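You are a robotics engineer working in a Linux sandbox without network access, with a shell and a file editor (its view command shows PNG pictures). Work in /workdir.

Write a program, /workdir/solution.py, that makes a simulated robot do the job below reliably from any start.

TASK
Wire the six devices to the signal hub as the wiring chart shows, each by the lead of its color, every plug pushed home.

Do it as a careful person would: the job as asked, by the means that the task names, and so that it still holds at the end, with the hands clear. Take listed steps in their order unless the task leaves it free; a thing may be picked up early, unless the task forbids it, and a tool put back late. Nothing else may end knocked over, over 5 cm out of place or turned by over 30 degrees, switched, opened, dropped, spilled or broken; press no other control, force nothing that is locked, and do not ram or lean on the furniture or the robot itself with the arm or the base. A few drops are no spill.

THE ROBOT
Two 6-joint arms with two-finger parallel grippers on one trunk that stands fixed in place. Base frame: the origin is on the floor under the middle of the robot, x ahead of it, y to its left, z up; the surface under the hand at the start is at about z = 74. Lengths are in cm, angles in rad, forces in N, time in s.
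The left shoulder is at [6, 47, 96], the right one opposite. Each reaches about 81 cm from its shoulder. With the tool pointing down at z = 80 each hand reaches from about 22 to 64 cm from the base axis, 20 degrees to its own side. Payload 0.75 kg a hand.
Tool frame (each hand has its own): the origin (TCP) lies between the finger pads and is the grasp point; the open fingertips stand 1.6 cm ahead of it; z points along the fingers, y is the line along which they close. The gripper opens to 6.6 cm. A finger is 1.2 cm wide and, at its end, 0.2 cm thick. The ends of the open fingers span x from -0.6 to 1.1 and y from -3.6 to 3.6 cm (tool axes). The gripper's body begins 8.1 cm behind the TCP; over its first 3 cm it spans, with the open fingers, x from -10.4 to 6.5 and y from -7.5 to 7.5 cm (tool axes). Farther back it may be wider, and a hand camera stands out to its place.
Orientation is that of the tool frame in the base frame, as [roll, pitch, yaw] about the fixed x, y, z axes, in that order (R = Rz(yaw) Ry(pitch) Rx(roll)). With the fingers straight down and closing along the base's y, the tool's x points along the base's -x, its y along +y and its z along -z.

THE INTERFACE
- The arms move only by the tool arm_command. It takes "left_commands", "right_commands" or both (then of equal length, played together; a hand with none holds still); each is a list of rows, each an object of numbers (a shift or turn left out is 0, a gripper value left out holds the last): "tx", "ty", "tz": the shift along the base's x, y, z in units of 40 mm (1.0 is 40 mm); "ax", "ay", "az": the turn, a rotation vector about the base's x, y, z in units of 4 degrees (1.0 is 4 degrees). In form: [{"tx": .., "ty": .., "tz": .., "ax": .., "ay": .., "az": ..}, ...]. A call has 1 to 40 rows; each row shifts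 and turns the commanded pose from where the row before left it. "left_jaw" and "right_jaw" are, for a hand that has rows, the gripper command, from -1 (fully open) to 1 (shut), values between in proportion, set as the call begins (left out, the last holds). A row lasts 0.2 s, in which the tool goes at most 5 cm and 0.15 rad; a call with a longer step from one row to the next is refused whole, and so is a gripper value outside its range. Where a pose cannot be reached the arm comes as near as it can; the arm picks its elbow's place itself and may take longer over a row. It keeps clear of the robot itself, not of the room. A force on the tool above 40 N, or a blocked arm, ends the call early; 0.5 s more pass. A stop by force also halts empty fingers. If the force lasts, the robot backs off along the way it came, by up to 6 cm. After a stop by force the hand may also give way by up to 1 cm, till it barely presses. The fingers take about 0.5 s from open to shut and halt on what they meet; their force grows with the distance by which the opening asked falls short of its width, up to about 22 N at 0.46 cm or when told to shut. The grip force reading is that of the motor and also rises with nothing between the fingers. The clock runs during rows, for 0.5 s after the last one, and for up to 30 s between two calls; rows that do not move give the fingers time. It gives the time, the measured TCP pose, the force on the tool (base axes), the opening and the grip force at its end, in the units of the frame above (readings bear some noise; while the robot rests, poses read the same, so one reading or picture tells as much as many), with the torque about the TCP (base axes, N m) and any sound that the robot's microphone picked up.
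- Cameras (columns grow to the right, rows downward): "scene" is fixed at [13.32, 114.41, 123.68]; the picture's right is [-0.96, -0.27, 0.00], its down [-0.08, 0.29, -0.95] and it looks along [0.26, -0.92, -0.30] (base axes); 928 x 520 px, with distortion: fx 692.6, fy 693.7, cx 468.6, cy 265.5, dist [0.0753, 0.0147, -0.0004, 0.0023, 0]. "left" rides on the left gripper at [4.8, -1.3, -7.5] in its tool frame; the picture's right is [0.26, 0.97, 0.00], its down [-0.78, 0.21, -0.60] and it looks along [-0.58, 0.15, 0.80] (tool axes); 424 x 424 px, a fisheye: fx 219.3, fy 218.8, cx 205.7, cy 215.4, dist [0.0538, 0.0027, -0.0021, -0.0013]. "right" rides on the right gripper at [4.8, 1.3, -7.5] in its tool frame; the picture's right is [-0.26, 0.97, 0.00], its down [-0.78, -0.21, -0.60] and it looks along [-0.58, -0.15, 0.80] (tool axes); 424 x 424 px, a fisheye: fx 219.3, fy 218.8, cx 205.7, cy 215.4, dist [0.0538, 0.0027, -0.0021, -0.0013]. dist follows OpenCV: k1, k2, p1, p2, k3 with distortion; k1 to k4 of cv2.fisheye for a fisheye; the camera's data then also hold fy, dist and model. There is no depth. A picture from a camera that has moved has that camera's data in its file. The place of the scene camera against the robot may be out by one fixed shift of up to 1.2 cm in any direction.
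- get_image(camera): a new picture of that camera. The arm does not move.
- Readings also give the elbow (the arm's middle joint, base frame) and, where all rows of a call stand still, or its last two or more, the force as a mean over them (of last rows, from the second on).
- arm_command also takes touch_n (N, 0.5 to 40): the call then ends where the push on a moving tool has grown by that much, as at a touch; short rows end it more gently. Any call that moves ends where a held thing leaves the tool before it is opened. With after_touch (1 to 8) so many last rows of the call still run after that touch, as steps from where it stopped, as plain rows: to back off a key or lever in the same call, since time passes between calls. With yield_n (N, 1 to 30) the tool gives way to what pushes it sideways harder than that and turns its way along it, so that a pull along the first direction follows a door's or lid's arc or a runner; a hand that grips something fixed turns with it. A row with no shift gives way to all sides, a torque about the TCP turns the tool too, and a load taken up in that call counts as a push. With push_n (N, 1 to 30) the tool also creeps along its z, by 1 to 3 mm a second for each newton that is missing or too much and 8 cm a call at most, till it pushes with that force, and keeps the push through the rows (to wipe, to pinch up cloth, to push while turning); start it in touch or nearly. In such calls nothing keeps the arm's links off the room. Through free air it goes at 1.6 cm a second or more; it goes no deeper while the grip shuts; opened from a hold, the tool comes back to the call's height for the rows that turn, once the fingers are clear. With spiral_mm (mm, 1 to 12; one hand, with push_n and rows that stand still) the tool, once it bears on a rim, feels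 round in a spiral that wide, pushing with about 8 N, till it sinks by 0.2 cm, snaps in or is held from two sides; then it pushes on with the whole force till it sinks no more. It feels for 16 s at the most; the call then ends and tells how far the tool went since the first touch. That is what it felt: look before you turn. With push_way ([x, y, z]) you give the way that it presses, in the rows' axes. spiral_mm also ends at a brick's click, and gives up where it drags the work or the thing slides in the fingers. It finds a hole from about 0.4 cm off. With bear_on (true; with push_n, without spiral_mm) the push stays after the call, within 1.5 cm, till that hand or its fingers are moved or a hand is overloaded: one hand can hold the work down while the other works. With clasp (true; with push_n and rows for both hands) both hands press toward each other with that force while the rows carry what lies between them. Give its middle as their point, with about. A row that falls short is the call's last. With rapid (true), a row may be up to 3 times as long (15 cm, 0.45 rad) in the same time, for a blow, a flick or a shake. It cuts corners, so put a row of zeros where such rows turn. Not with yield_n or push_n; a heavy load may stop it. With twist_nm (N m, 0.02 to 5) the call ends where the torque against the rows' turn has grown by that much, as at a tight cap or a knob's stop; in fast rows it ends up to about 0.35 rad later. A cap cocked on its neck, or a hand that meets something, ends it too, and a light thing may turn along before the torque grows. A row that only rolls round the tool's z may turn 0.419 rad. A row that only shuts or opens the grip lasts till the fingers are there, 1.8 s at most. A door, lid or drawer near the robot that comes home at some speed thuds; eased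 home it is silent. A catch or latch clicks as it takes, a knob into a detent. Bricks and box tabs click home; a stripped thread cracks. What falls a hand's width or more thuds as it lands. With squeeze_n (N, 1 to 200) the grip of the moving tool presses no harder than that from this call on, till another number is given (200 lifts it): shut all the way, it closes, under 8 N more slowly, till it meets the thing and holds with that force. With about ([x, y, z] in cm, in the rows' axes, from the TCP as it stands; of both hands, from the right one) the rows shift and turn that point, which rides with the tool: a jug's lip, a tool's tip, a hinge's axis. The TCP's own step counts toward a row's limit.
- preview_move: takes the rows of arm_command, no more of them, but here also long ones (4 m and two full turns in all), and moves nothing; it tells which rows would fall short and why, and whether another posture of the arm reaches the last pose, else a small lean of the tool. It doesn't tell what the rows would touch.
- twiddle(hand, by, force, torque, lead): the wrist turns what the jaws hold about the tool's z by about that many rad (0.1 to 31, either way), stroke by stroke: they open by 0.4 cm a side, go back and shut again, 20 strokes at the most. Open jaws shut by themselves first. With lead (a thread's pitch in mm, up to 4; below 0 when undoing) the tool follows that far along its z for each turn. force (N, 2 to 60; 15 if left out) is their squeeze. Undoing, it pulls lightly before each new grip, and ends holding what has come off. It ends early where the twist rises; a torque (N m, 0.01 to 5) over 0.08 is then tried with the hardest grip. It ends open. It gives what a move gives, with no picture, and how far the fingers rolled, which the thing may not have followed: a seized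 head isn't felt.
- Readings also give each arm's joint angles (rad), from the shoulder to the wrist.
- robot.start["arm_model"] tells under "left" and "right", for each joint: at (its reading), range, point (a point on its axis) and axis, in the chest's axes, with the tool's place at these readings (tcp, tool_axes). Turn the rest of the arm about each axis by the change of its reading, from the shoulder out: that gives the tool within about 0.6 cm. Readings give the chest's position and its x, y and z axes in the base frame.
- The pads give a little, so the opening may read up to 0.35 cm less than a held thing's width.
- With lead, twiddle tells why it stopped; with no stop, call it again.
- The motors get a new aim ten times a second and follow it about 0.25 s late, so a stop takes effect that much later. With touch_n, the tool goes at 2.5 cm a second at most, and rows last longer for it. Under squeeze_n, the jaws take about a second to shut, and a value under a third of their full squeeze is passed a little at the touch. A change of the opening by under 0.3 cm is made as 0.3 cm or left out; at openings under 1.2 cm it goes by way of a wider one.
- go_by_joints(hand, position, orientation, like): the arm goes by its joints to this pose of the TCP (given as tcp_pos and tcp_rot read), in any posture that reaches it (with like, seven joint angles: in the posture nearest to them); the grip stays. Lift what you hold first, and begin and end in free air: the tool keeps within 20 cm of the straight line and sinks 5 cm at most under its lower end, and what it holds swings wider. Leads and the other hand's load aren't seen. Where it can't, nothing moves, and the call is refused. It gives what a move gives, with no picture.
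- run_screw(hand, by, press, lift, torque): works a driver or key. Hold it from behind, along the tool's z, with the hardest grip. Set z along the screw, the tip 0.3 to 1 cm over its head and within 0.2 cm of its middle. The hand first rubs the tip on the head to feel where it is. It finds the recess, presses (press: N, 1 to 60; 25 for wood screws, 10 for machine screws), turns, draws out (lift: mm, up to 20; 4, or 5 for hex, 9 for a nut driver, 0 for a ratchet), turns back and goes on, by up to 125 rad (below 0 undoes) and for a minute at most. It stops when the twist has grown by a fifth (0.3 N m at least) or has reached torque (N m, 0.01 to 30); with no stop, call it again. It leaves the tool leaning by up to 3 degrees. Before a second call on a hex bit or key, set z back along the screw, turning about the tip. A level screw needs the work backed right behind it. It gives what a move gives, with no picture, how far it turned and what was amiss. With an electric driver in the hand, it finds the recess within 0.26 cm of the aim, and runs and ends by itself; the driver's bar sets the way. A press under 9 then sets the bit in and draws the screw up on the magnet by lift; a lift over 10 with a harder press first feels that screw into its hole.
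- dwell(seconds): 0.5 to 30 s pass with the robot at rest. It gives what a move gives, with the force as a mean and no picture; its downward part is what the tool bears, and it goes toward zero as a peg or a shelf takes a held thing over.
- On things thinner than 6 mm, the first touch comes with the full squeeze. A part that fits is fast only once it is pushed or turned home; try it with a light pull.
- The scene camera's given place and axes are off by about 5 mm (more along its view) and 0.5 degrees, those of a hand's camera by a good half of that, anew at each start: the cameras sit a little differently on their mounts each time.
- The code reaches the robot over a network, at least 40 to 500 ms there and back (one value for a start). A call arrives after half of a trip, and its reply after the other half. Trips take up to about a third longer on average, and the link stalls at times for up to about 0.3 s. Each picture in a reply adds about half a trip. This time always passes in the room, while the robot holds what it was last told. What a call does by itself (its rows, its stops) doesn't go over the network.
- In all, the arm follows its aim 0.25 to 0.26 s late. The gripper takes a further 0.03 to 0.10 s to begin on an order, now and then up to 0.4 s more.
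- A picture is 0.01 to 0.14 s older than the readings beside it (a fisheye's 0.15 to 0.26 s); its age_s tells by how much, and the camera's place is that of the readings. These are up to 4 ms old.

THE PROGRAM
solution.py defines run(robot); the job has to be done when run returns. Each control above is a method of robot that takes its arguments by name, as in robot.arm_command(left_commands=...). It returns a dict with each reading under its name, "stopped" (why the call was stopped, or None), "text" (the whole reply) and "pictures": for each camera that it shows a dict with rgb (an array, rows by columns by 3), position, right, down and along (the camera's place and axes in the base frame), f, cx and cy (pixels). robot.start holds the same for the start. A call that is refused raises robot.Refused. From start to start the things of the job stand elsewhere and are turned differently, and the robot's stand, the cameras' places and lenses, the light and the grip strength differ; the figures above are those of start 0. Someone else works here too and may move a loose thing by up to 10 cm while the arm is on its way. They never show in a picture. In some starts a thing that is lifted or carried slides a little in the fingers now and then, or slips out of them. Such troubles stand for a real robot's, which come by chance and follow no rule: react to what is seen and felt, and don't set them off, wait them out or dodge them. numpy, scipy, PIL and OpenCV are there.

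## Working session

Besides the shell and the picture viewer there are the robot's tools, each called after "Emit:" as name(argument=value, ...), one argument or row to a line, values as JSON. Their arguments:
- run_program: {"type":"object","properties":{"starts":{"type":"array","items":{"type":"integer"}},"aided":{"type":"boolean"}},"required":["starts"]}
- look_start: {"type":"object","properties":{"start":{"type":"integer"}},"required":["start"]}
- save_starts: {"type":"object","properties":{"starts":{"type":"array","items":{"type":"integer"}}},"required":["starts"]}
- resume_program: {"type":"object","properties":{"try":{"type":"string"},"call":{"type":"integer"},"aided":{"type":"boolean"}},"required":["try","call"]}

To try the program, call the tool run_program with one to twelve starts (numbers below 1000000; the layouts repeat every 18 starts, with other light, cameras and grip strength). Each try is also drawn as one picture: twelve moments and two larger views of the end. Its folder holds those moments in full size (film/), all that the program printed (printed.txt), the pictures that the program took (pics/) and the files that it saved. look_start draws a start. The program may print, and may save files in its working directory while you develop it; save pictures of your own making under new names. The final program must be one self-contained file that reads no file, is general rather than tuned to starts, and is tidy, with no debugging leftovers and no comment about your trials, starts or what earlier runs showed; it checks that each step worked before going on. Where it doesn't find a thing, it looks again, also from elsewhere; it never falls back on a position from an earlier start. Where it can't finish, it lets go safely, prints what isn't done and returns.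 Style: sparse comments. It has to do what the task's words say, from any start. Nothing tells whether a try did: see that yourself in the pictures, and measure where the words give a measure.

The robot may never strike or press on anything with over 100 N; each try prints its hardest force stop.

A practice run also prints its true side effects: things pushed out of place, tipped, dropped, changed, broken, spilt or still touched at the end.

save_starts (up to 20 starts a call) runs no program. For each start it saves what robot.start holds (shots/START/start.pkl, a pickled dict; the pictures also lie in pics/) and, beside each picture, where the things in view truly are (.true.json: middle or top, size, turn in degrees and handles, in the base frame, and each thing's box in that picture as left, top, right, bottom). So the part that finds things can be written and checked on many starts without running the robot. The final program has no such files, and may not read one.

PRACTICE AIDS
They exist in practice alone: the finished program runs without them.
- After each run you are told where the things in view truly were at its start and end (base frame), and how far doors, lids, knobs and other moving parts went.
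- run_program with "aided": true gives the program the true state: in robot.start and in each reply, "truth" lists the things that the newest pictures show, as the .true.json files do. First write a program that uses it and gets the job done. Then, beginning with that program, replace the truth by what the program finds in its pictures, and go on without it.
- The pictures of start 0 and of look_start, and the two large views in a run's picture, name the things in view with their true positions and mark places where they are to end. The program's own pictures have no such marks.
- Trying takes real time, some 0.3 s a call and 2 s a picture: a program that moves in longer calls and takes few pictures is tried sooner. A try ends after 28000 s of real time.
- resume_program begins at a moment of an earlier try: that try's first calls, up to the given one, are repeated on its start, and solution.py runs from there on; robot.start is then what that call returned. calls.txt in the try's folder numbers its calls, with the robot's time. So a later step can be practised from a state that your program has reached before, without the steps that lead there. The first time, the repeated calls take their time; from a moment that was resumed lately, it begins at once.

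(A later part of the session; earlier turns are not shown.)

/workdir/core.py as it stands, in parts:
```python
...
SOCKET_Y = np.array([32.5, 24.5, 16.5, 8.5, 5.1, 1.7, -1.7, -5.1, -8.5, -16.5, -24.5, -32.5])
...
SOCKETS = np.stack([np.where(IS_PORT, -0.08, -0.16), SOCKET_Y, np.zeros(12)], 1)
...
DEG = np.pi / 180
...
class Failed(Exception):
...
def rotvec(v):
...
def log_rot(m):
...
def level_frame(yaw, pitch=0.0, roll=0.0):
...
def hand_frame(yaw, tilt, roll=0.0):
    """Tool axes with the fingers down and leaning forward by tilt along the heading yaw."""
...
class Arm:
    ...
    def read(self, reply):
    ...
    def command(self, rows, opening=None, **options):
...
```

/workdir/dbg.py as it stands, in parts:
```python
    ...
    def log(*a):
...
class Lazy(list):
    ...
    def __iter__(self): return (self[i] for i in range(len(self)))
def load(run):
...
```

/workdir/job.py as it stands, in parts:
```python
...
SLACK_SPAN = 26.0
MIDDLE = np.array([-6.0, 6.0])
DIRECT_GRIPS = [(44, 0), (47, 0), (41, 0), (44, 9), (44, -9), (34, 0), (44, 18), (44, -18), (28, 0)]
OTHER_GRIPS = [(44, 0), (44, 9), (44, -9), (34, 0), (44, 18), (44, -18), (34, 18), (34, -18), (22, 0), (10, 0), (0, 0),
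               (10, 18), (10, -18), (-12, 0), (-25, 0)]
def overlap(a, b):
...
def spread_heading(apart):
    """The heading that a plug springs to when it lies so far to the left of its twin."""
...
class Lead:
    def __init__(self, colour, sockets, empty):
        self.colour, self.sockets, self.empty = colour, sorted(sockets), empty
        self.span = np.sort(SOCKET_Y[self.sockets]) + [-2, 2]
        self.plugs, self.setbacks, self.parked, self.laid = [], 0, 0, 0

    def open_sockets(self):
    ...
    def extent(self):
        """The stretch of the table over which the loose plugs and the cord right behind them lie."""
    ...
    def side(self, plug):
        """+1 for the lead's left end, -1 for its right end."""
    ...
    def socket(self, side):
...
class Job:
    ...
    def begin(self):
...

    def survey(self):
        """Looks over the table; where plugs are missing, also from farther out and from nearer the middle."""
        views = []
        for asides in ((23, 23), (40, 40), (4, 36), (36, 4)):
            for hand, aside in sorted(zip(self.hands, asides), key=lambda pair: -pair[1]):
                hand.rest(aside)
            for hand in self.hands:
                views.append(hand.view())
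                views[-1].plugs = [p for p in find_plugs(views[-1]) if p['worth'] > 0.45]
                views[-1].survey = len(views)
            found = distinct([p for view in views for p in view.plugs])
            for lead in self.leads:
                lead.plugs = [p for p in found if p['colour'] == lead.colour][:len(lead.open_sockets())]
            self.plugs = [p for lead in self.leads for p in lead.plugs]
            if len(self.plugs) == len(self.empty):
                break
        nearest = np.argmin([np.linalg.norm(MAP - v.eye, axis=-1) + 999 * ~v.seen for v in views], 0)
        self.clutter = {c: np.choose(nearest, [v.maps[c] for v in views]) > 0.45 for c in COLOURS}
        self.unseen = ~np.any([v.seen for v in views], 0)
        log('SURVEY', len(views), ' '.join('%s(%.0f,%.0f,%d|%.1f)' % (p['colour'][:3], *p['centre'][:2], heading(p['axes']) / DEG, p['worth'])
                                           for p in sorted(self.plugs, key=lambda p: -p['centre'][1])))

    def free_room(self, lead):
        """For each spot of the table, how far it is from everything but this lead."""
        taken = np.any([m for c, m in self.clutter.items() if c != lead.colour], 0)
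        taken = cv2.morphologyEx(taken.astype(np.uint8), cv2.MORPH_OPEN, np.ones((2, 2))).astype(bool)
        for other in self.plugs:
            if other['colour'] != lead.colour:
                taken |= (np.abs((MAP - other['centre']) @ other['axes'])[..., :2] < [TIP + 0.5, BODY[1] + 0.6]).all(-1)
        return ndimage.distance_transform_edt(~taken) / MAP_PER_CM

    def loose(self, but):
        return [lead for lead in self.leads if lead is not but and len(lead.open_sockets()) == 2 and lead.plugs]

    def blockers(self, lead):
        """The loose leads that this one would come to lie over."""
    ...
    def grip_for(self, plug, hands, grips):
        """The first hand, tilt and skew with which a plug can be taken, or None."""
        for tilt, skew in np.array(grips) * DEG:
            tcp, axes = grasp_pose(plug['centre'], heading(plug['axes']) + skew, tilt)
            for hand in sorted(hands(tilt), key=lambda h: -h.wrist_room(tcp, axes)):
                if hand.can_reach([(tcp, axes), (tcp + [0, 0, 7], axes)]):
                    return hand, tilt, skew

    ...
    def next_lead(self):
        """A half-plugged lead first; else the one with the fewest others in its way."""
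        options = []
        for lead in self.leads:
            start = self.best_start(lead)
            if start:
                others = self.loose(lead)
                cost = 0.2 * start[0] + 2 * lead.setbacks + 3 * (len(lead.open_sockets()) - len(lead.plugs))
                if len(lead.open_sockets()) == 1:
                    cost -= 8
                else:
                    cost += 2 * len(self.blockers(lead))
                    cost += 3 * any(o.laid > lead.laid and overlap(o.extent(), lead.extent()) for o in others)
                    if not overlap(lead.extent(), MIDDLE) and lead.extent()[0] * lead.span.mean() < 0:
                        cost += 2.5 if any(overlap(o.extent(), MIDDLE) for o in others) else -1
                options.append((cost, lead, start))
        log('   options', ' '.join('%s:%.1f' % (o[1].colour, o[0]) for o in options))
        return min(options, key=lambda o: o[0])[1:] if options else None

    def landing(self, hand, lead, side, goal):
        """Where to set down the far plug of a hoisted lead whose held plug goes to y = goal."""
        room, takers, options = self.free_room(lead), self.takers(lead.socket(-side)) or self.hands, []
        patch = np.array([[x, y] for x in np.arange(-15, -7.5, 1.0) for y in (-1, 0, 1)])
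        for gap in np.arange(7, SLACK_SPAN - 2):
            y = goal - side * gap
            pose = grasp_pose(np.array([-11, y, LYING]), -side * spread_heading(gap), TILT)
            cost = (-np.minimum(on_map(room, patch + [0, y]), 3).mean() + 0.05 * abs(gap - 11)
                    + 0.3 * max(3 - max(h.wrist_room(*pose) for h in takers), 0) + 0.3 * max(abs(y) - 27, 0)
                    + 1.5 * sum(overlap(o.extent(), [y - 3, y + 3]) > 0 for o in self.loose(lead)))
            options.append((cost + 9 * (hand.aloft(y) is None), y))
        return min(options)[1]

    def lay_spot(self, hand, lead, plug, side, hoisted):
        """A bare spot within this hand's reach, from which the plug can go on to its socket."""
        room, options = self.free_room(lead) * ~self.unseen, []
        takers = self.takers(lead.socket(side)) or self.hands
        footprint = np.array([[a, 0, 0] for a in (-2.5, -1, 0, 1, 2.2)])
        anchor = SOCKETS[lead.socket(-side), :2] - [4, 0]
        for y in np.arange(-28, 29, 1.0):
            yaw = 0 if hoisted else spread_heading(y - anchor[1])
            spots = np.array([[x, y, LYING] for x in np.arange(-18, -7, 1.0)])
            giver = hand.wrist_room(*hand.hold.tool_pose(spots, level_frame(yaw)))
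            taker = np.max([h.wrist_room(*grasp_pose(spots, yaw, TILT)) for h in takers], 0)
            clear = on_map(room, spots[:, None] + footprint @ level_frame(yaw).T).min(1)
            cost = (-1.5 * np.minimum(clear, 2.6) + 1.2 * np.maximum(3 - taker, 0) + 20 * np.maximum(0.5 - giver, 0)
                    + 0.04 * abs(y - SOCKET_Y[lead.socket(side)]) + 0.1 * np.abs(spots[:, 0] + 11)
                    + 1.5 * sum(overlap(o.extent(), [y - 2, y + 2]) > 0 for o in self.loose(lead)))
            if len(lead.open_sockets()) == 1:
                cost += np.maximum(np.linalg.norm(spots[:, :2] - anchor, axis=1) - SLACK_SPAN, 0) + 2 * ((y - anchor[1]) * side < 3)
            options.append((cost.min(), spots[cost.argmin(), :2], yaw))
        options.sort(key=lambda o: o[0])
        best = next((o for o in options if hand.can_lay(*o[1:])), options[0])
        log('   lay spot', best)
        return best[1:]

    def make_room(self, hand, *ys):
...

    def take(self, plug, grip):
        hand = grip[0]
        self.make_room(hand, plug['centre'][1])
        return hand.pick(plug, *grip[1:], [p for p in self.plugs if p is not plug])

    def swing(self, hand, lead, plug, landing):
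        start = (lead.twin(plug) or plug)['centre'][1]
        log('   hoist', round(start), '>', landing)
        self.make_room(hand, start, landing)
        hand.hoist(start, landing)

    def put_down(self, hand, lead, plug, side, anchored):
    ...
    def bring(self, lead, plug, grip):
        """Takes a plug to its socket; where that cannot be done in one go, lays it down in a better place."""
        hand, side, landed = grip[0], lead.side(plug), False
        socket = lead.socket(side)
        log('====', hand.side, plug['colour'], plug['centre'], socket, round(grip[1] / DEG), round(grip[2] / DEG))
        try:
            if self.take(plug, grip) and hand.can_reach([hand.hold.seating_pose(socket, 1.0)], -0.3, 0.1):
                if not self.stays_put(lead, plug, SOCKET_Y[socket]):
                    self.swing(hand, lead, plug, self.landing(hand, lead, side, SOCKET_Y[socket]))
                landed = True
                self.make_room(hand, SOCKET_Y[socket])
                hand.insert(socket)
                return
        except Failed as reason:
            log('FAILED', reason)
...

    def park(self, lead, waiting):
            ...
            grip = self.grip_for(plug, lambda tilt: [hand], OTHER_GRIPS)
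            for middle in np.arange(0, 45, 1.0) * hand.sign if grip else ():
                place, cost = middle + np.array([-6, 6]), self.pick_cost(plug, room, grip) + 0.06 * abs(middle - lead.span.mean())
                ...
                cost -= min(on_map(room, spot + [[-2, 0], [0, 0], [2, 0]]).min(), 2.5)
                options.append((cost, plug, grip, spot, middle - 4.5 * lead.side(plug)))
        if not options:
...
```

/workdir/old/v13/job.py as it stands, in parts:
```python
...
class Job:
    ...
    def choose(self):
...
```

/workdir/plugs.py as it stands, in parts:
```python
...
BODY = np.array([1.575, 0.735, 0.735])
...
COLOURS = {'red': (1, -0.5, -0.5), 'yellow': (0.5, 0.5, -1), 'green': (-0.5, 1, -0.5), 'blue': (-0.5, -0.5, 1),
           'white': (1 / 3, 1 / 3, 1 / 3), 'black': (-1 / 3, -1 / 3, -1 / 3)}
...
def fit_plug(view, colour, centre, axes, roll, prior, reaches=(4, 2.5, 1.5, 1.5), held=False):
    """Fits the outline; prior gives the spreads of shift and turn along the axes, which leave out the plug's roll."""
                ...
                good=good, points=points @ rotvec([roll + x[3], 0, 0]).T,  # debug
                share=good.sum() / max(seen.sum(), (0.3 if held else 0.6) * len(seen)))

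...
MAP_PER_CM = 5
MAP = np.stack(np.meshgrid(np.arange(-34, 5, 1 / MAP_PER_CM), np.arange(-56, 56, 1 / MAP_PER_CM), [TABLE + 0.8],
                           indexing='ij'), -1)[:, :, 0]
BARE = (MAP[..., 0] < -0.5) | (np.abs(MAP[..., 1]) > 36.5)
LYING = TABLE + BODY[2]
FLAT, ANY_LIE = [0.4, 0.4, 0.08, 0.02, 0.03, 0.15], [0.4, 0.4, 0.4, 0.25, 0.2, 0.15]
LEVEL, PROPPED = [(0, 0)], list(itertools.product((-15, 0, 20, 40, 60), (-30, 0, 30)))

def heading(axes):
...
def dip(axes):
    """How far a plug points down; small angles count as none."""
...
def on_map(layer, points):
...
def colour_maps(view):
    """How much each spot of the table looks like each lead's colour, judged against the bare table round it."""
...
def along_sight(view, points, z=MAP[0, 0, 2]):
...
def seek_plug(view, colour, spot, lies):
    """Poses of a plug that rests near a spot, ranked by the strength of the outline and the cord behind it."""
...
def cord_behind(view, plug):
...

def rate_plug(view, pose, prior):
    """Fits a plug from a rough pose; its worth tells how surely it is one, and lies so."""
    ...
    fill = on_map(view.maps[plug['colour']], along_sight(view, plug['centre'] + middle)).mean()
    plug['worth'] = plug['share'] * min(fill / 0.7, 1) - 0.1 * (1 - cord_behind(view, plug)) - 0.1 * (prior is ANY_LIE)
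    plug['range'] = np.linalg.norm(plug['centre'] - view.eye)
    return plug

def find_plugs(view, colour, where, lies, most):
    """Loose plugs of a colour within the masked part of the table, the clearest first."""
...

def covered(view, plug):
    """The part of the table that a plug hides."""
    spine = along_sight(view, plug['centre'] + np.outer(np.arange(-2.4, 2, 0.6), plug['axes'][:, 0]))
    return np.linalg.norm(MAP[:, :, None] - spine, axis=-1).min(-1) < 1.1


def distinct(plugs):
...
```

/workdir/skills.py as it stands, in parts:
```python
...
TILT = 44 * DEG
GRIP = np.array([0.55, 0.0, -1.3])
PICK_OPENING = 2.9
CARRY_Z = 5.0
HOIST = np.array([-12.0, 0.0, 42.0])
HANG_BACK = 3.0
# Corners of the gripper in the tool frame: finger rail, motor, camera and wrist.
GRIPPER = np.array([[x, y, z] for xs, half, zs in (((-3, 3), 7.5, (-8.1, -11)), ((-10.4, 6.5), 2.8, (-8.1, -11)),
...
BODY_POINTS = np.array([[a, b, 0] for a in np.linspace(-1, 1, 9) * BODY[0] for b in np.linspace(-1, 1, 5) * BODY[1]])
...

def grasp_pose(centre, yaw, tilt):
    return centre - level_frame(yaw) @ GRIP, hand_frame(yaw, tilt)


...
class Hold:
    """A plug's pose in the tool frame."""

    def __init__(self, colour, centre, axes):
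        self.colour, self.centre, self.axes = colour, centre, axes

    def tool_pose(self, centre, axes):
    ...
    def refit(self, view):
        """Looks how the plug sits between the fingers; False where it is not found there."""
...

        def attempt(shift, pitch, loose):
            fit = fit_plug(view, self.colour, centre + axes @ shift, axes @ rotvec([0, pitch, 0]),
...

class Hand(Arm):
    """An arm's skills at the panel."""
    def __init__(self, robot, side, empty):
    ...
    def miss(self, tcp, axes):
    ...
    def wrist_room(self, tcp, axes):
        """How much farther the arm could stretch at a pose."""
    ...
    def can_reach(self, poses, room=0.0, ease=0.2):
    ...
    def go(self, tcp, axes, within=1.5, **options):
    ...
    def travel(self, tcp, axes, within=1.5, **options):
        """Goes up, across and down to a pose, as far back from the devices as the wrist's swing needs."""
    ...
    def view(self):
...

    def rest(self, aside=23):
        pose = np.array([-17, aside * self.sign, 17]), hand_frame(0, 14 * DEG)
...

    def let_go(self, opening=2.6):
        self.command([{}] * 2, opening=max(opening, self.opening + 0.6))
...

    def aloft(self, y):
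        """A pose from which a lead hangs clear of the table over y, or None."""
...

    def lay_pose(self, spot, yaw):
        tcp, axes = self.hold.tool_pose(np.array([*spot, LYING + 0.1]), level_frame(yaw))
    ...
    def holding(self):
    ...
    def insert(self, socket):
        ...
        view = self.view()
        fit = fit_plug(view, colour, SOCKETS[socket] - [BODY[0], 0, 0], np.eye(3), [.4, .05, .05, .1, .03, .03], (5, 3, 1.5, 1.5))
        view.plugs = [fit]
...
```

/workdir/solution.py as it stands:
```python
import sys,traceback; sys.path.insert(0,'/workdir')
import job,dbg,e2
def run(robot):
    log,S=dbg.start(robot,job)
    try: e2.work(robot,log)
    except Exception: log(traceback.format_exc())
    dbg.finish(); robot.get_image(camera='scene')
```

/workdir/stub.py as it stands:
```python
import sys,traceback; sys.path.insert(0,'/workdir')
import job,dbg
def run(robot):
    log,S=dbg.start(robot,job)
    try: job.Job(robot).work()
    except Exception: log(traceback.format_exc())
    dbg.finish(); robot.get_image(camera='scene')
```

View /workdir/tmp/m.png

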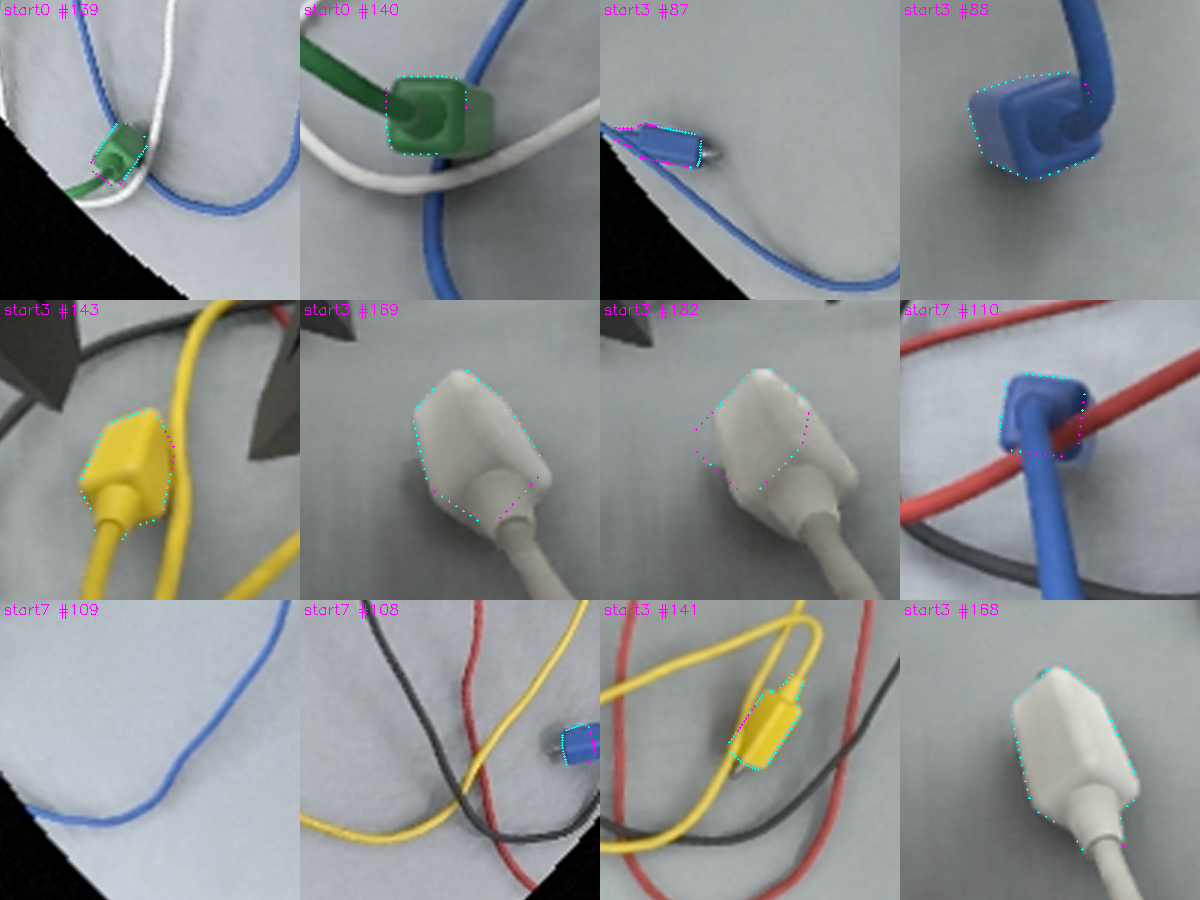

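```bash
cd /workdir && python3 - <<'P'
s=open('plugs.py').read()
s=s.replace("""                share=good.sum() / max(seen.sum(), (0.3 if held else 0.6) * len(seen)))""","""                hidden=1 - seen.mean(), share=good.sum() / max(seen.sum(), (0.3 if held else 0.6) * len(seen)))""")
s=s.replace("""    plug['worth'] = plug['share'] * min(fill / 0.7, 1) - 0.1 * (1 - cord_behind(view, plug)) - 0.1 * (prior is ANY_LIE)
""","""    plug['worth'] = (plug['share'] * min(fill / 0.7, 1) - 0.6 * plug['hidden'] - 0.1 * (1 - cord_behind(view, plug))
                     - 0.1 * (prior is ANY_LIE))
""")
a=s.index("def find_plugs"); b=s.index("def covered")
s=s[:a]+'''def plug_fits(view, colour, spot):
    """Fits of a plug near a spot, lying flat; also propped up or on edge where that leaves doubt."""
    _, edge, pose = seek_plug(view, colour, spot, LEVEL)[0]
    fits = [rate_plug(view, pose, prior, edge) for prior in (FLAT, ANY_LIE)]
    if max(f['worth'] for f in fits) < CLEAR and edge > 0.4:
        fits += [rate_plug(view, pose, ANY_LIE, edge) for _, edge, pose in seek_plug(view, colour, spot, PROPPED)[:8]]
    return fits


def find_plugs(view, colour, where):
    """Loose plugs of a colour within the masked part of the table, the clearest first."""
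    disc = cv2.getStructuringElement(cv2.MORPH_ELLIPSE, (7, 7)).astype(np.float32)
    solid = cv2.filter2D(view.maps[colour], -1, disc / disc.sum())
    peaks, found = cv2.GaussianBlur(solid, (0, 0), 3) * (solid > 0.62) * where, []
    while peaks.max() > 0 and len(found) < 6 and sum(f['worth'] > CLEAR for f in found) < 2:
        spot = MAP.reshape(-1, 3)[peaks.argmax()]
        peaks[np.linalg.norm(MAP - spot, axis=-1) < 1.3] = 0
        found.append(max(plug_fits(view, colour, spot), key=lambda f: f['worth']))
        if found[-1]['worth'] > 0.5:
            peaks[covered(view, found[-1]['centre'], found[-1]['axes'])] = 0
    return distinct(found)


'''+s[b:]
s=s.replace('''def covered(view, plug):
    """The part of the table that a plug hides."""
    spine = along_sight(view, plug['centre'] + np.outer(np.arange(-2.4, 2, 0.6), plug['axes'][:, 0]))
    return np.linalg.norm(MAP[:, :, None] - spine, axis=-1).min(-1) < 1.1
''','''def covered(view, centre, axes):
    """The part of the table that a plug hides."""
    ends = (along_sight(view, centre + np.outer([-2.6, 1.6], axes[:, 0])) - MAP[0, 0])[:, 1::-1] * MAP_PER_CM
    mask = np.zeros(MAP.shape[:2], np.uint8)
    return cv2.line(mask, *map(tuple, ends.round().astype(int).tolist()), 1, round(2.4 * MAP_PER_CM)) > 0
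''')
s=s.replace("def rate_plug(view, pose, prior):","def rate_plug(view, pose, prior, edge=1.0):")
s=s.replace("plug['share'] * min(fill / 0.7, 1) - 0.6","plug['share'] * min(fill / 0.7, 1) * min(edge / 0.8, 1) - 0.6").replace("- 0.6 * plug['hidden'] - 0.1 * (1 - cord_behind(view, plug))\n                     - 0.1","- 0.6 * plug['hidden']\n                     - 0.1 * (1 - cord_behind(view, plug)) - 0.1")
s=s.replace("LEVEL, PROPPED =","CLEAR = 0.68\nLEVEL, PROPPED =")
open('plugs.py','w').write(s)
P
cat > t7.py <<'P'
import dbg,sys,time,re
from plugs import *
run=sys.argv[1]; V=dbg.load(run); G=[]
for i,d in enumerate(list.__iter__(V)):
    if d.get('survey',0)==1: G.append([])
    if d.get('survey',0): G[-1].append(i)
empty=set(range(12)); E=[]; sock=None
for l in open(f'runs/{run}/log.txt'):
    if l.startswith('SURVEY'): E.append((set(empty),l.strip()))
    if l.startswith('===='): sock=l.split(']')[1].split()[0]
    if l.startswith('   seat'): empty.discard(int(sock))
for g,(empty,old) in list(zip(G,E))[::int(sys.argv[2])]:
    t=time.time(); found=[]
    for i in g:
        v=V[i]; v.maps,v.seen=colour_maps(v)
        where=~np.any([covered(v,SOCKETS[s]-[BODY[0],0,0],np.eye(3)) for s in range(12) if s not in empty]+[MAP[...,0]>99],0)
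        found+=[p for c in COLOURS for p in find_plugs(v,c,where) if p['worth']>0.3]
    found=distinct(found)
    print(g,len(empty),'%.1fs'%(time.time()-t),' '.join('%s(%.0f,%.0f,%d%s|%.2f)'%(p['colour'][:3],*p['centre'][:2],heading(p['axes'])/DEG,' d%d'%(dip(p['axes'])/DEG) if dip(p['axes']) else '',p['worth']) for p in sorted(found,key=lambda p:-p['centre'][1])))
P
python3 t7.py 015_start3 3 & python3 t7.py 015_start7 3 > tmp/b.txt; wait; cat tmp/b.txt
```

```text
[2, 3, 4, 5] 12 8.4s blu(-7,37,18|1.00) blu(-4,30,19|1.00) red(-7,24,-12|1.00) red(-9,16,-16|1.00) whi(-7,7,3|0.99) whi(-7,-1,3|0.98) whi(-10,-5,52 d20|0.42) whi(-11,-6,131 d39|0.42) bla(-8,-6,-1|1.00) whi(-12,-10,2|0.34) yel(-5,-10,-5|0.98) bla(-8,-14,-2|1.00) yel(-6,-18,-6|1.00) gre(-4,-32,29|1.00) gre(-0,-39,28|1.00)
[32, 33, 34, 35] 10 9.2s whi(-10,48,-4|1.00) whi(-16,40,-17|0.98) blu(-7,37,18|1.00) blu(-4,30,19|0.97) bla(-8,-6,-1|0.99) whi(-13,-10,-172 d-8|0.37) yel(-5,-10,-5|0.99) whi(-9,-13,19 d16|0.37) bla(-8,-14,-3|0.99) yel(-6,-18,-6|1.00) gre(-4,-32,30|1.00) whi(4,-37,149 d-10|0.38) gre(-0,-39,29|1.00)
[65, 66, 67, 68] 8 13.6s whi(-10,48,-4|1.00) whi(-16,40,-17|0.99) bla(-17,17,-98 d46|0.40) blu(-12,7,61|0.90) bla(-14,6,-43 d9|0.39) blu(-11,-4,-10|1.00) yel(-5,-9,-19|0.99) yel(-6,-18,-24|1.00) gre(-4,-32,29|1.00) whi(5,-38,-32 d14|0.34) gre(-0,-39,28|1.00)
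[89, 90, 91, 92] 7 11.0s whi(-10,49,-4|0.99) whi(-16,40,-17|0.99) bla(-18,11,106|0.31) blu(-14,-7,71|0.47) blu(-16,-10,-95|0.80) bla(-16,-13,75 d45|0.59) gre(-4,-32,29|1.00) whi(5,-37,-29 d20|0.30) yel(-16,-38,34|1.00) gre(-0,-39,29|1.00) yel(-11,-49,8|1.00)
[104, 105, 106, 107] 7 11.4s whi(-10,48,-4|0.96) whi(-16,40,-17|0.99) blu(-14,-7,71|0.52) blu(-16,-10,-95|0.80) bla(-16,-13,74 d42|0.56) gre(-4,-32,30|1.00) whi(4,-37,149|0.33) yel(-16,-38,34|1.00) gre(-0,-39,29|1.00) yel(-11,-49,8|1.00)
[132, 133] 5 15.5s whi(-10,49,-4|0.99) whi(-16,40,-18|0.99) yel(-11,9,3|0.70) red(-2,8,-29 d-24|0.34) bla(-17,8,-83 d61|0.30) red(-8,7,130 d45|0.41) yel(-12,6,-129 d-26|0.54) yel(-17,5,-156|1.00) blu(-13,-8,117|0.94)
[151, 152] 4 11.9s whi(-10,48,-4|0.95) whi(-16,40,-18|0.99) yel(-11,26,-35|0.99) blu(-13,-8,117|0.94)
[170, 171] 3 12.5s bla(-14,20,-159 d-19|0.38) whi(-13,18,65|0.95) bla(-18,11,-69 d60|0.34) whi(-13,0,-37|0.87) blu(-13,-8,117|0.94)
[192, 193] 1 17.5s whi(-17,-17,-91 d12|0.90)
[2, 3, 4, 5] 12 1.7s blu(-14,37,-6|1.00) blu(-15,29,-5|1.00) red(-8,24,5|1.00) red(-7,16,4|1.00) whi(-12,3,-10|0.99) yel(-4,-2,-4|0.98) whi(-14,-5,-7|0.98) yel(-4,-10,-4|0.98) bla(-11,-16,-4|1.00) bla(-12,-24,-4|1.00) gre(-3,-34,30|0.99) gre(1,-41,29|1.00)
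[32, 33, 34, 35] 10 6.0s whi(-10,49,6|0.94) blu(-14,37,-6|1.00) whi(-16,35,-29|0.99) bla(-14,35,83 d60|0.45) blu(-15,29,-5|1.00) yel(-4,-2,-4|0.98) yel(-4,-10,-3|0.99) bla(-11,-16,-4|1.00) bla(-12,-24,-4|0.99) gre(-3,-34,29|1.00) whi(4,-37,149 d-15|0.33) gre(1,-41,29|1.00)
[62, 63, 64, 65] 8 9.4s whi(-10,49,2|0.94) blu(-17,45,24|1.00) blu(-11,40,26|1.00) bla(-13,38,8 d-17|0.51) whi(-11,36,-10|0.96) bla(-11,-16,-5|0.99) bla(-12,-24,-4|1.00) gre(-3,-34,29|0.99) gre(1,-41,29|0.98)
[95, 96, 97, 98] 6 10.1s whi(-10,49,0|0.95) whi(-11,36,-11|0.99) bla(-15,18,-52 d45|0.58) blu(-14,13,45|0.88) bla(-17,9,-49 d55|0.46) red(-1,3,-20|0.32) blu(-11,-3,0|1.00) gre(-3,-34,29|0.99) whi(4,-37,148|0.39) gre(1,-41,29|0.99)
[116, 117, 118, 119] 5 18.8s whi(-10,49,0|0.91) whi(-11,36,-11|0.96) bla(-14,11,-58 d38|0.63) blu(-14,9,97 d8|0.86) bla(-16,8,-97 d62|0.48) gre(-3,-34,29|0.99) whi(4,-37,150|0.36) gre(1,-41,28|1.00)
[134, 135, 136, 137] 5 19.0s bla(-18,17,-107 d38|0.49) bla(-14,12,-71 d27|0.48) whi(-16,12,14|1.00) blu(-13,9,91|0.91) bla(-17,8,-40 d41|0.51) whi(-17,2,2|0.97) gre(-3,-34,29|1.00) whi(5,-38,153|0.32) gre(1,-41,29|0.97)
[163, 164] 3 16.3s bla(-18,14,97|0.37) blu(-13,9,83 d10|0.90) whi(-13,-1,48|0.84) whi(-9,-16,-10|0.79)
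[190, 191] 0 12.2s red(-6,13,138|0.50) bla(-17,8,-60|0.31) red(-1,3,-18|0.34)
```

```bash
cd /workdir && python3 - <<'P'
s=open('plugs.py').read()
a=s.index("def plug_fits"); b=s.index("def covered")
s=s[:a]+'''def plug_fits(view, colour, spot, lies):
    poses = seek_plug(view, colour, spot, lies)
    trials = [(poses[0], FLAT), (poses[0], ANY_LIE)] if lies is LEVEL else [(pose, ANY_LIE) for pose in poses[:8]]
    return [rate_plug(view, pose, prior, edge) for (_, edge, pose), prior in trials]


def find_plugs(view, colour, lies, where):
    """Loose plugs of a colour within the masked part of the table, the clearest first."""
    disc = cv2.getStructuringElement(cv2.MORPH_ELLIPSE, (7, 7)).astype(np.float32)
    solid = cv2.filter2D(view.maps[colour], -1, disc / disc.sum())
    peaks, found = cv2.GaussianBlur(solid, (0, 0), 3) * (solid > 0.62) * where, []
    while peaks.max() > 0 and len(found) < (8 if lies is LEVEL else 3):
        spot = MAP.reshape(-1, 3)[peaks.argmax()]
        peaks[np.linalg.norm(MAP - spot, axis=-1) < 1.3] = 0
        found.append(max(plug_fits(view, colour, spot, lies), key=lambda f: f['worth']))
        if found[-1]['worth'] > 0.5:
            peaks[covered(view, found[-1]['centre'], found[-1]['axes'])] = 0
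    return distinct(found)


'''+s[b:]
open('plugs.py','w').write(s)

s=open('skills.py').read()
s=s.replace('''HOIST = np.array([-12.0, 0.0, 42.0])
HANG_BACK = 3.0
''','''HOIST_Z = 42.0
''')
s=s.replace('''def grasp_pose(centre, yaw, tilt):
    return centre - level_frame(yaw) @ GRIP, hand_frame(yaw, tilt)
''','''def grasp_pose(centre, yaw, tilt, pitch=0.0, above=0.0):
    return centre - level_frame(yaw, pitch) @ (GRIP - [0, 0, above]), hand_frame(yaw, min(tilt - pitch, 48 * DEG))
''')
s=s.replace('''    def __init__(self, colour, centre, axes):
        self.colour, self.centre, self.axes = colour, centre, axes
''','''    def __init__(self, colour, centre, axes):
        self.colour, self.centre, self.axes, self.roll = colour, centre, axes, 0.0
''')
a=s.index("        def attempt(shift"); b=s.index("class Hand")
s=s[:a]+'''        def attempt(shift, pitch, roll, loose):
            fit = fit_plug(view, self.colour, centre + axes @ shift, axes @ rotvec([0, pitch, 0]), roll,
                           [0.1 * loose, 0.04, 0.2, 0.1 if roll else 0.005, 0.05 * loose, 0.01], held=True)
            top_seen = (fit['axes'].T @ (view.eye - fit['centre']))[2] > BODY[2] + 0.9
            fit['worth'] = fit['share'] * top_seen - 0.15 * np.linalg.norm(fit['centre'] - centre)
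            return fit

        edgeways = np.interp(view.opening, [1.45, 1.7, 1.88, 1.97], [0, 15, 30, 42]) * DEG
        rolls = {edgeways, -edgeways}
        fits = [attempt([0, 0, up], 0, roll, 1) for up in (0, 0.2, -0.2) for roll in rolls]
        if max(f['worth'] for f in fits) < 0.78:
            fits += [attempt([ahead, 0, up], pitch, roll, 2.5) for ahead, up, pitch, roll
                     in itertools.product((-0.6, 0.6), (-0.5, -0.2, 0.1, 0.4), (-0.3, -0.15, 0, 0.12), rolls)]
        fit = max(fits, key=lambda f: f['worth'])
        view.plugs = [fit]  # debug
        if fit['worth'] > 0.55:
            self.centre, self.axes = view.axes.T @ (fit['centre'] - view.tcp), view.axes.T @ fit['axes']
        log('   hold', '%.2f' % fit['share'], len(fits), hand_frame(0, TILT) @ self.centre, log_rot(hand_frame(0, TILT) @ self.axes) / DEG, round(fit['roll'] / DEG))
        return fit['worth'] > 0.55


'''+s[b:]
s=s.replace(", self.roll = colour, centre, axes, 0.0"," = colour, centre, axes")
a=s.index("    def rest(self"); b=s.index("    def let_go")
s=s[:a]+'''    def rest(self, aside=23, back=17):
        pose = np.array([-back, aside * self.sign, 17]), hand_frame(0, (48 - 2 * back) * DEG)
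        if self.miss(*pose) > 3:
            self.travel(*pose, opening=6.6)

    def spot(self, plug, least):
        """Finds a plug again from near by."""
        def merit(fit):
            return (fit['share'] + 0.3 * fit['worth'] - 0.08 * np.linalg.norm(fit['centre'] - plug['centre'])
                    + 0.05 * fit['axes'][:, 0] @ plug['axes'][:, 0] + 0.05 * (abs(fit['centre'][2] - LYING) < 0.15))

        view = self.view()
        view.maps, _ = colour_maps(view)
        near = np.linalg.norm(MAP - along_sight(view, plug['centre']), axis=-1) < 3.5
        fits = [rate_plug(view, plug, ANY_LIE)] + plug_fits(view, plug['colour'], plug['centre'], LEVEL)
        fits += find_plugs(view, plug['colour'], LEVEL, near)
        if max(f['share'] for f in fits) < 0.8:
            fits += plug_fits(view, plug['colour'], plug['centre'], PROPPED) + find_plugs(view, plug['colour'], PROPPED, near)
        fit = max(fits, key=merit)
        view.plugs = [fit]  # debug
        log('   spot', fit['centre'], round(heading(fit['axes']) / DEG), round(dip(fit['axes']) / DEG), round(fit['roll'] / DEG), '%.2f %.2f' % (fit['share'], fit['worth']), len(fits))
        if fit['share'] < least:
            raise Failed('the plug is not where it was')
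        return fit

    def pick(self, plug, tilt, skew, others, least):
        """Grips a plug from above and lifts it, the fingers clear of the other plugs; tells whether it sits well."""
        def grasp(above):
            centre = np.r_[plug['centre'][:2], max(plug['centre'][2], LYING)]
            for turn, upright in itertools.product((0, 5, -5, 10, -10, 20, -20), (0, 5, 15)):
                way = heading(plug['axes']) + skew + turn * DEG, tilt - upright * DEG, dip(plug['axes'])
                if abs(skew + turn * DEG) < 24 * DEG and self.can_reach([grasp_pose(centre, *way)], -0.8, 0.08):
                    return grasp_pose(centre, *way, above)
            raise Failed('the plug is out of reach')

        self.travel(*grasp(6), opening=PICK_OPENING + 1.5 * abs(skew))
        plug = self.spot(plug, least)
        flat = level_frame(heading(plug['axes']))
        around = np.vstack([[[0, 9, 0], [0, -9, 0]]] + [(p['centre'] + BODY_POINTS @ p['axes'].T - plug['centre']) @ flat for p in others])
        around = around[np.abs(around[:, 0]) < 1.3, 1]
        half = BODY[1] + 0.25 * abs(np.sin(2 * plug['roll']))
        left, right = (np.clip((np.abs(around[around * s > 0]).min() - half) / 2 - 0.15, 0.15, 0.7) for s in (1, -1))
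        aside = flat[:, 1] * (left - right) / 2
        tcp, axes = grasp(2.5)
        self.travel(tcp + aside, axes, opening=2 * half + left + right + 1.5 * abs(skew))
        plug = self.spot(plug, least)
        tcp, axes = grasp(0)
        if self.miss(tcp, axes) > 6:
            raise Failed('the plug lies otherwise than it seemed')
        self.go(tcp + aside, axes, 0.3, speed=1)
        self.command([{}] * 3, opening=0)
        here, tool = self.pose()
        log('   shut', self.opening, here - tcp, left, right)
        if not 1.1 < self.opening < 2.4:
            raise Failed('the grip missed')
        square = level_frame(heading(tool @ np.diag([-1, 1, -1])), dip(plug['axes']))
        pitch = log_rot(hand_frame(0, 0) @ tool.T @ square)[1]
        self.hold = Hold(plug['colour'], tool.T @ (plug['centre'] - here) * [1, 0, 1], hand_frame(0, 0).T @ rotvec([0, pitch, 0]))
        self.go([min(here[0], -5), here[1], CARRY_Z], tool, 3)
        return self.hold.refit(self.view()) and self.opening < 2.1

'''+s[b:]
a=s.index("    def aloft"); b=s.index("    def lay_pose")
s=s[:a]+'''    def aloft(self, x, y, drop=0.0):
        """A pose from which a lead's far plug hangs just clear of the table at x, y; None where that is out of reach."""
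        for lift, yaw in ((0, 0), (12, 0), (22, 20), (32, 35), (42, 50)):
            yaw *= -self.sign * DEG
            tcp = np.array([x, y, HOIST_Z + 0.12 * lift - drop]) + (6 - 0.06 * lift) * level_frame(yaw)[:, 0]
            pose = tcp, hand_frame(yaw, (48 + lift) * DEG)
            if self.can_reach([pose], 0.3, 0.3):
                return pose

    def go_aloft(self, x, y, drop=0.0, speed=3.0):
        pose = next(filter(None, (self.aloft(x, y + shift * self.sign, drop) for shift in range(90))))
        self.go(*pose, 3, speed=speed)
        if not self.holding():
            raise Failed('the plug has slipped out')

    def hoist(self, start, landing, side):
        """Lifts the whole lead, so that it drags nothing along, stands its far plug on the table and tips it backward."""
        x, y = landing
        self.go_aloft(-15, start, speed=4.5)
        self.go_aloft(-15, y, speed=4.5)
        self.go_aloft(x + 1.5, y)
        self.robot.dwell(seconds=1.5)
        self.go_aloft(x + 1.5, y, 6, speed=2)
        self.go_aloft(x - 9, y + 3 * side, 18, speed=2)

'''+s[b:]
s=s.replace("np.eye(3), [.4, .05, .05, .1, .03, .03], (5","np.eye(3), 0, [.4, .05, .05, .1, .03, .03], (5")
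open('skills.py','w').write(s)

s=open('job.py').read()
a=s.index("    def survey"); b=s.index("    def free_room")
s=s[:a]+'''    def survey(self):
        """Looks over the table; where plugs are missing or unclear, from more places and for more ways of lying."""
        views, found = [], []

        def unclear():
            clear = [p['colour'] for p in distinct(found) if p['worth'] > CLEAR]
            return [lead.colour for lead in self.leads if clear.count(lead.colour) < len(lead.open_sockets())]

        for asides, back in OUTLOOKS:
            for hand, aside in sorted(zip(self.hands, asides), key=lambda pair: -pair[1]):
                hand.rest(aside, back)
            fresh = [hand.view() for hand in self.hands]
            for view in fresh:
                view.maps, view.seen = colour_maps(view)
                views.append(view)
                view.survey, view.plugs = len(views), []  # debug
            for lies in (LEVEL, PROPPED):
                for view, colour in itertools.product(fresh, unclear()):
                    known = ([(p['centre'], p['axes']) for p in found if p['worth'] > 0.85]
                             + [(SOCKETS[s] - [BODY[0], 0, 0], np.eye(3)) for s in range(12) if s not in self.empty])
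                    plugs = find_plugs(view, colour, lies, ~np.any([~BARE] + [covered(view, *k) for k in known], 0))
                    found += [p for p in plugs if p['worth'] > 0.4]
                    view.plugs += [p for p in plugs if p['worth'] > 0.4]  # debug
            if not unclear():
                break
        for lead in self.leads:
            lead.plugs = [p for p in distinct(found) if p['colour'] == lead.colour][:len(lead.open_sockets())]
        self.plugs = [p for lead in self.leads for p in lead.plugs]
        nearest = np.argmin([np.linalg.norm(MAP - v.eye, axis=-1) + 999 * ~v.seen for v in views], 0)
        self.clutter = {c: np.choose(nearest, [v.maps[c] for v in views]) > 0.45 for c in COLOURS}
        self.unseen = ~np.any([v.seen for v in views], 0)
        log('SURVEY', len(views), ' '.join('%s(%.0f,%.0f,%d%s|%.1f)' % (p['colour'][:3], *p['centre'][:2], heading(p['axes']) / DEG, ' d%d' % (dip(p['axes']) / DEG) if dip(p['axes']) else '', p['worth']) for p in sorted(self.plugs, key=lambda p: -p['centre'][1])))

'''+s[b:]
s=s.replace("MIDDLE =","OUTLOOKS = [((23, 23), 17), ((40, 40), 17), ((4, 36), 17), ((36, 4), 17), ((22, 22), 24)]\nMIDDLE =")
s=s.replace('''            tcp, axes = grasp_pose(plug['centre'], heading(plug['axes']) + skew, tilt)
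            for hand in sorted(hands(tilt), key=lambda h: -h.wrist_room(tcp, axes)):
                if hand.can_reach([(tcp, axes), (tcp + [0, 0, 7], axes)]):
''','''            poses = [grasp_pose(plug['centre'], heading(plug['axes']) + skew, tilt, dip(plug['axes']), above) for above in (0, 7)]
            for hand in sorted(hands(tilt), key=lambda h: -h.wrist_room(*poses[0])):
                if hand.can_reach(poses):
''')
s=s.replace("np.sort(SOCKET_Y[self.sockets]) + [-2, 2]","np.sort(SOCKET_Y[self.sockets]) + [-1, 1]")
s=s.replace("cost += 2 * len(self.blockers(lead))\n","cost += 2 * len(self.blockers(lead)) + 0.06 * np.abs(lead.span).max()\n")
a=s.index("    def landing"); b=s.index("    def lay_spot")
s=s[:a]+'''    def landing(self, hand, lead, side, goal):
        """Where to set down the far plug of a hoisted lead whose held plug goes to y = goal."""
        room, takers, options = self.free_room(lead), self.takers(lead.socket(-side)) or self.hands, []
        patch = np.array([[x, y] for x in np.arange(-3, 3.5) for y in (-1, 0, 1)])
        for x, gap in itertools.product((-10, -12, -14, -16), np.arange(7, SLACK_SPAN - 2)):
            y = goal - side * gap
            pose = grasp_pose(np.array([x, y, LYING]), -side * spread_heading(gap), TILT)
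            clear = np.minimum(on_map(room, patch + [x, y]), 3)
            hanging = [s for s in range(12) if s not in self.empty and abs(SOCKET_Y[s] - y) < 3.5]
            cost = (-0.7 * clear.mean() - 0.3 * clear.min() + 0.05 * abs(gap - 14) + 0.05 * abs(x + 11)
                    + 0.3 * max(x + 13, 0) * bool(hanging) + 0.3 * max(abs(y) - 29, 0)
                    + 0.3 * max(3 - max(h.wrist_room(*pose) for h in takers), 0)
                    + 1.5 * sum(overlap(o.extent(), [y - 3, y + 3]) > 0 for o in self.loose(lead)))
            options.append((cost, (x, y)))
        options.sort()
        return next((spot for _, spot in options if hand.aloft(spot[0] + 1.5, spot[1])), options[0][1])

'''+s[b:]
s=s.replace('''    def take(self, plug, grip):
        hand = grip[0]
        self.make_room(hand, plug['centre'][1])
        return hand.pick(plug, *grip[1:], [p for p in self.plugs if p is not plug])
''','''    def take(self, lead, plug, grip):
        hand = grip[0]
        self.make_room(hand, plug['centre'][1])
        return hand.pick(plug, *grip[1:], [p for p in self.plugs if p is not plug], 0.55 - 0.1 * min(lead.setbacks, 2))
''').replace("self.take(plug, grip)","self.take(lead, plug, grip)")
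s=s.replace('''    def swing(self, hand, lead, plug, landing):''','''    def swing(self, hand, lead, plug, landing):''').replace('''        log('   hoist', round(start), '>', landing)
        self.make_room(hand, start, landing)
        hand.hoist(start, landing)
''','''        log('   hoist', round(start), '>', '%.0f,%.0f' % tuple(landing))
        self.make_room(hand, start, landing[1])
        hand.hoist(start, landing, lead.side(plug))
''')
s=s.replace("options.append((cost, plug, grip, spot, middle - 4.5 * lead.side(plug)))","options.append((cost + relay, plug, grip, spot, (-11, middle - 4.5 * lead.side(plug))))")
s=s.replace("""            for middle in np.arange(0, 45""","""            relay = 3 * (hand not in self.takers(lead.socket(hand.sign * -1)) and hand not in self.takers(lead.socket(hand.sign)))
            for middle in np.arange(0, 45""")
s=s.replace("relay = 3 * (hand not in self.takers(lead.socket(hand.sign * -1)) and hand not in self.takers(lead.socket(hand.sign)))","relay = 2 * sum(hand not in self.takers(socket) for socket in lead.sockets)")
open('job.py','w').write(s)
P
cat > e3.py <<'P'
from job import *
import job
def work(robot,log):
    J=Job(robot); J.begin(); L,R=J.hands
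    def truth(tag,c,hand):
        r=robot.get_image(camera='scene'); T=r['truth']; T=T['things'] if isinstance(T,dict) else T
        A=hand.pose()[0]; P=[t for t in T if t['name']==c+' plug']
        P=[(np.array(t['centre'])-[52,-4,78.475],t['yaw'],t['tilt']) for t in P]
        log('T',tag,A.round(1),[(p[0].round(1),p[1]+90,p[2]) for p in P if np.linalg.norm(p[0]-A)>3])
    lead=[l for l in J.leads if l.colour=='black'][0]; hand=R
    J.survey(); plug=min(lead.plugs,key=lambda p:p['centre'][1])
    J.take(lead,plug,J.grip_for(plug,lambda t:[hand],OTHER_GRIPS)); L.rest(48)
    hand.go_aloft(-15,-20)
    for y in (-20,-6,0,5,10,13):
        hand.go_aloft(-10,y); robot.dwell(seconds=2); log(y,np.arccos(-hand.pose()[1][2,2])/DEG); truth('hang','black',hand)
    for x,y in ((-11,11),(-11,-46),(-12,-18)):
        hand.hoist(hand.pose()[0][1],(x,y),-1); truth('down','black',hand)
        hand.travel(np.array([-5,y-(9 if y>-40 else -9),1.3]),hand_frame(0,44*DEG),3); truth('socket','black',hand)
    J.survey
P
sed 's/import job,dbg/import job,dbg,e3/; s/job.Job(robot).work()/e3.work(robot,log)/' stub.py > solution.py; cat solution.py; python3 -c "import e3"
```

```text
import sys,traceback; sys.path.insert(0,'/workdir')
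import job,dbg,e3
def run(robot):
    log,S=dbg.start(robot,job)
    try: e3.work(robot,log)
    except Exception: log(traceback.format_exc())
    dbg.finish(); robot.get_image(camera='scene')
```

Emit:
run_program(
  starts=[0],
  aided=true,
)

```text
start 0: the program ran to its end; ended at 140 s after 67 calls; force stops 0; side effects: hub black lead b is still touched; picture: runs/017_start0/film.png
truly, at the start (base frame, cm): yellow lead middle [27.2, -10.6, 74.4]; yellow plug middle [38.4, -4.9, 74.7], turned -86.0 degrees; yellow plug middle [39.9, -13.1, 74.7], turned -81.0 degrees; black lead middle [31.7, -27.6, 74.3]; black plug middle [41.6, -19.6, 74.7], turned -70.0 degrees; black plug middle [44.4, -27.1, 74.7], turned -70.0 degrees; red lead middle [33.2, 19.4, 74.3]; red plug middle [45.7, 17.6, 74.7], turned -117.0 degrees; red plug middle [42.1, 10.4, 74.7], turned -117.0 degrees; white lead middle [33.8, -3.9, 74.3]; white plug middle [46.4, -1.5, 74.7], turned -97.0 degrees; white plug middle [45.0, -9.4, 74.7], turned -92.0 degrees; blue lead middle [35.6, 33.9, 74.3]; blue plug middle [48.3, 34.1, 74.7], turned -108.0 degrees; blue plug middle [45.8, 26.4, 74.7], turned -108.0 degrees; green lead middle [34.6, -37.2, 74.3]
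truly, at the end (base frame, cm): yellow lead middle [27.2, -10.6, 74.4]; yellow plug middle [38.4, -4.9, 74.7], turned -86.0 degrees; yellow plug middle [39.9, -13.1, 74.7], turned -81.0 degrees; black lead middle [33.2, -32.2, 75.3]; black plug middle [38.9, -22.7, 74.7], turned -61.0 degrees; black plug middle [47.6, -31.0, 78.7], turned -90.0 degrees; red lead middle [33.2, 19.4, 74.3]; red plug middle [45.7, 17.6, 74.7], turned -117.0 degrees; red plug middle [42.1, 10.4, 74.7], turned -117.0 degrees; white lead middle [33.8, -3.9, 74.3]; white plug middle [46.4, -1.5, 74.7], turned -97.0 degrees; white plug middle [45.0, -9.4, 74.7], turned -92.0 degrees; blue lead middle [35.6, 33.9, 74.3]; blue plug middle [48.3, 34.1, 74.7], turned -108.0 degrees; blue plug middle [45.8, 26.4, 74.7], turned -108.0 degrees; green lead middle [34.6, -36.4, 74.3]
```

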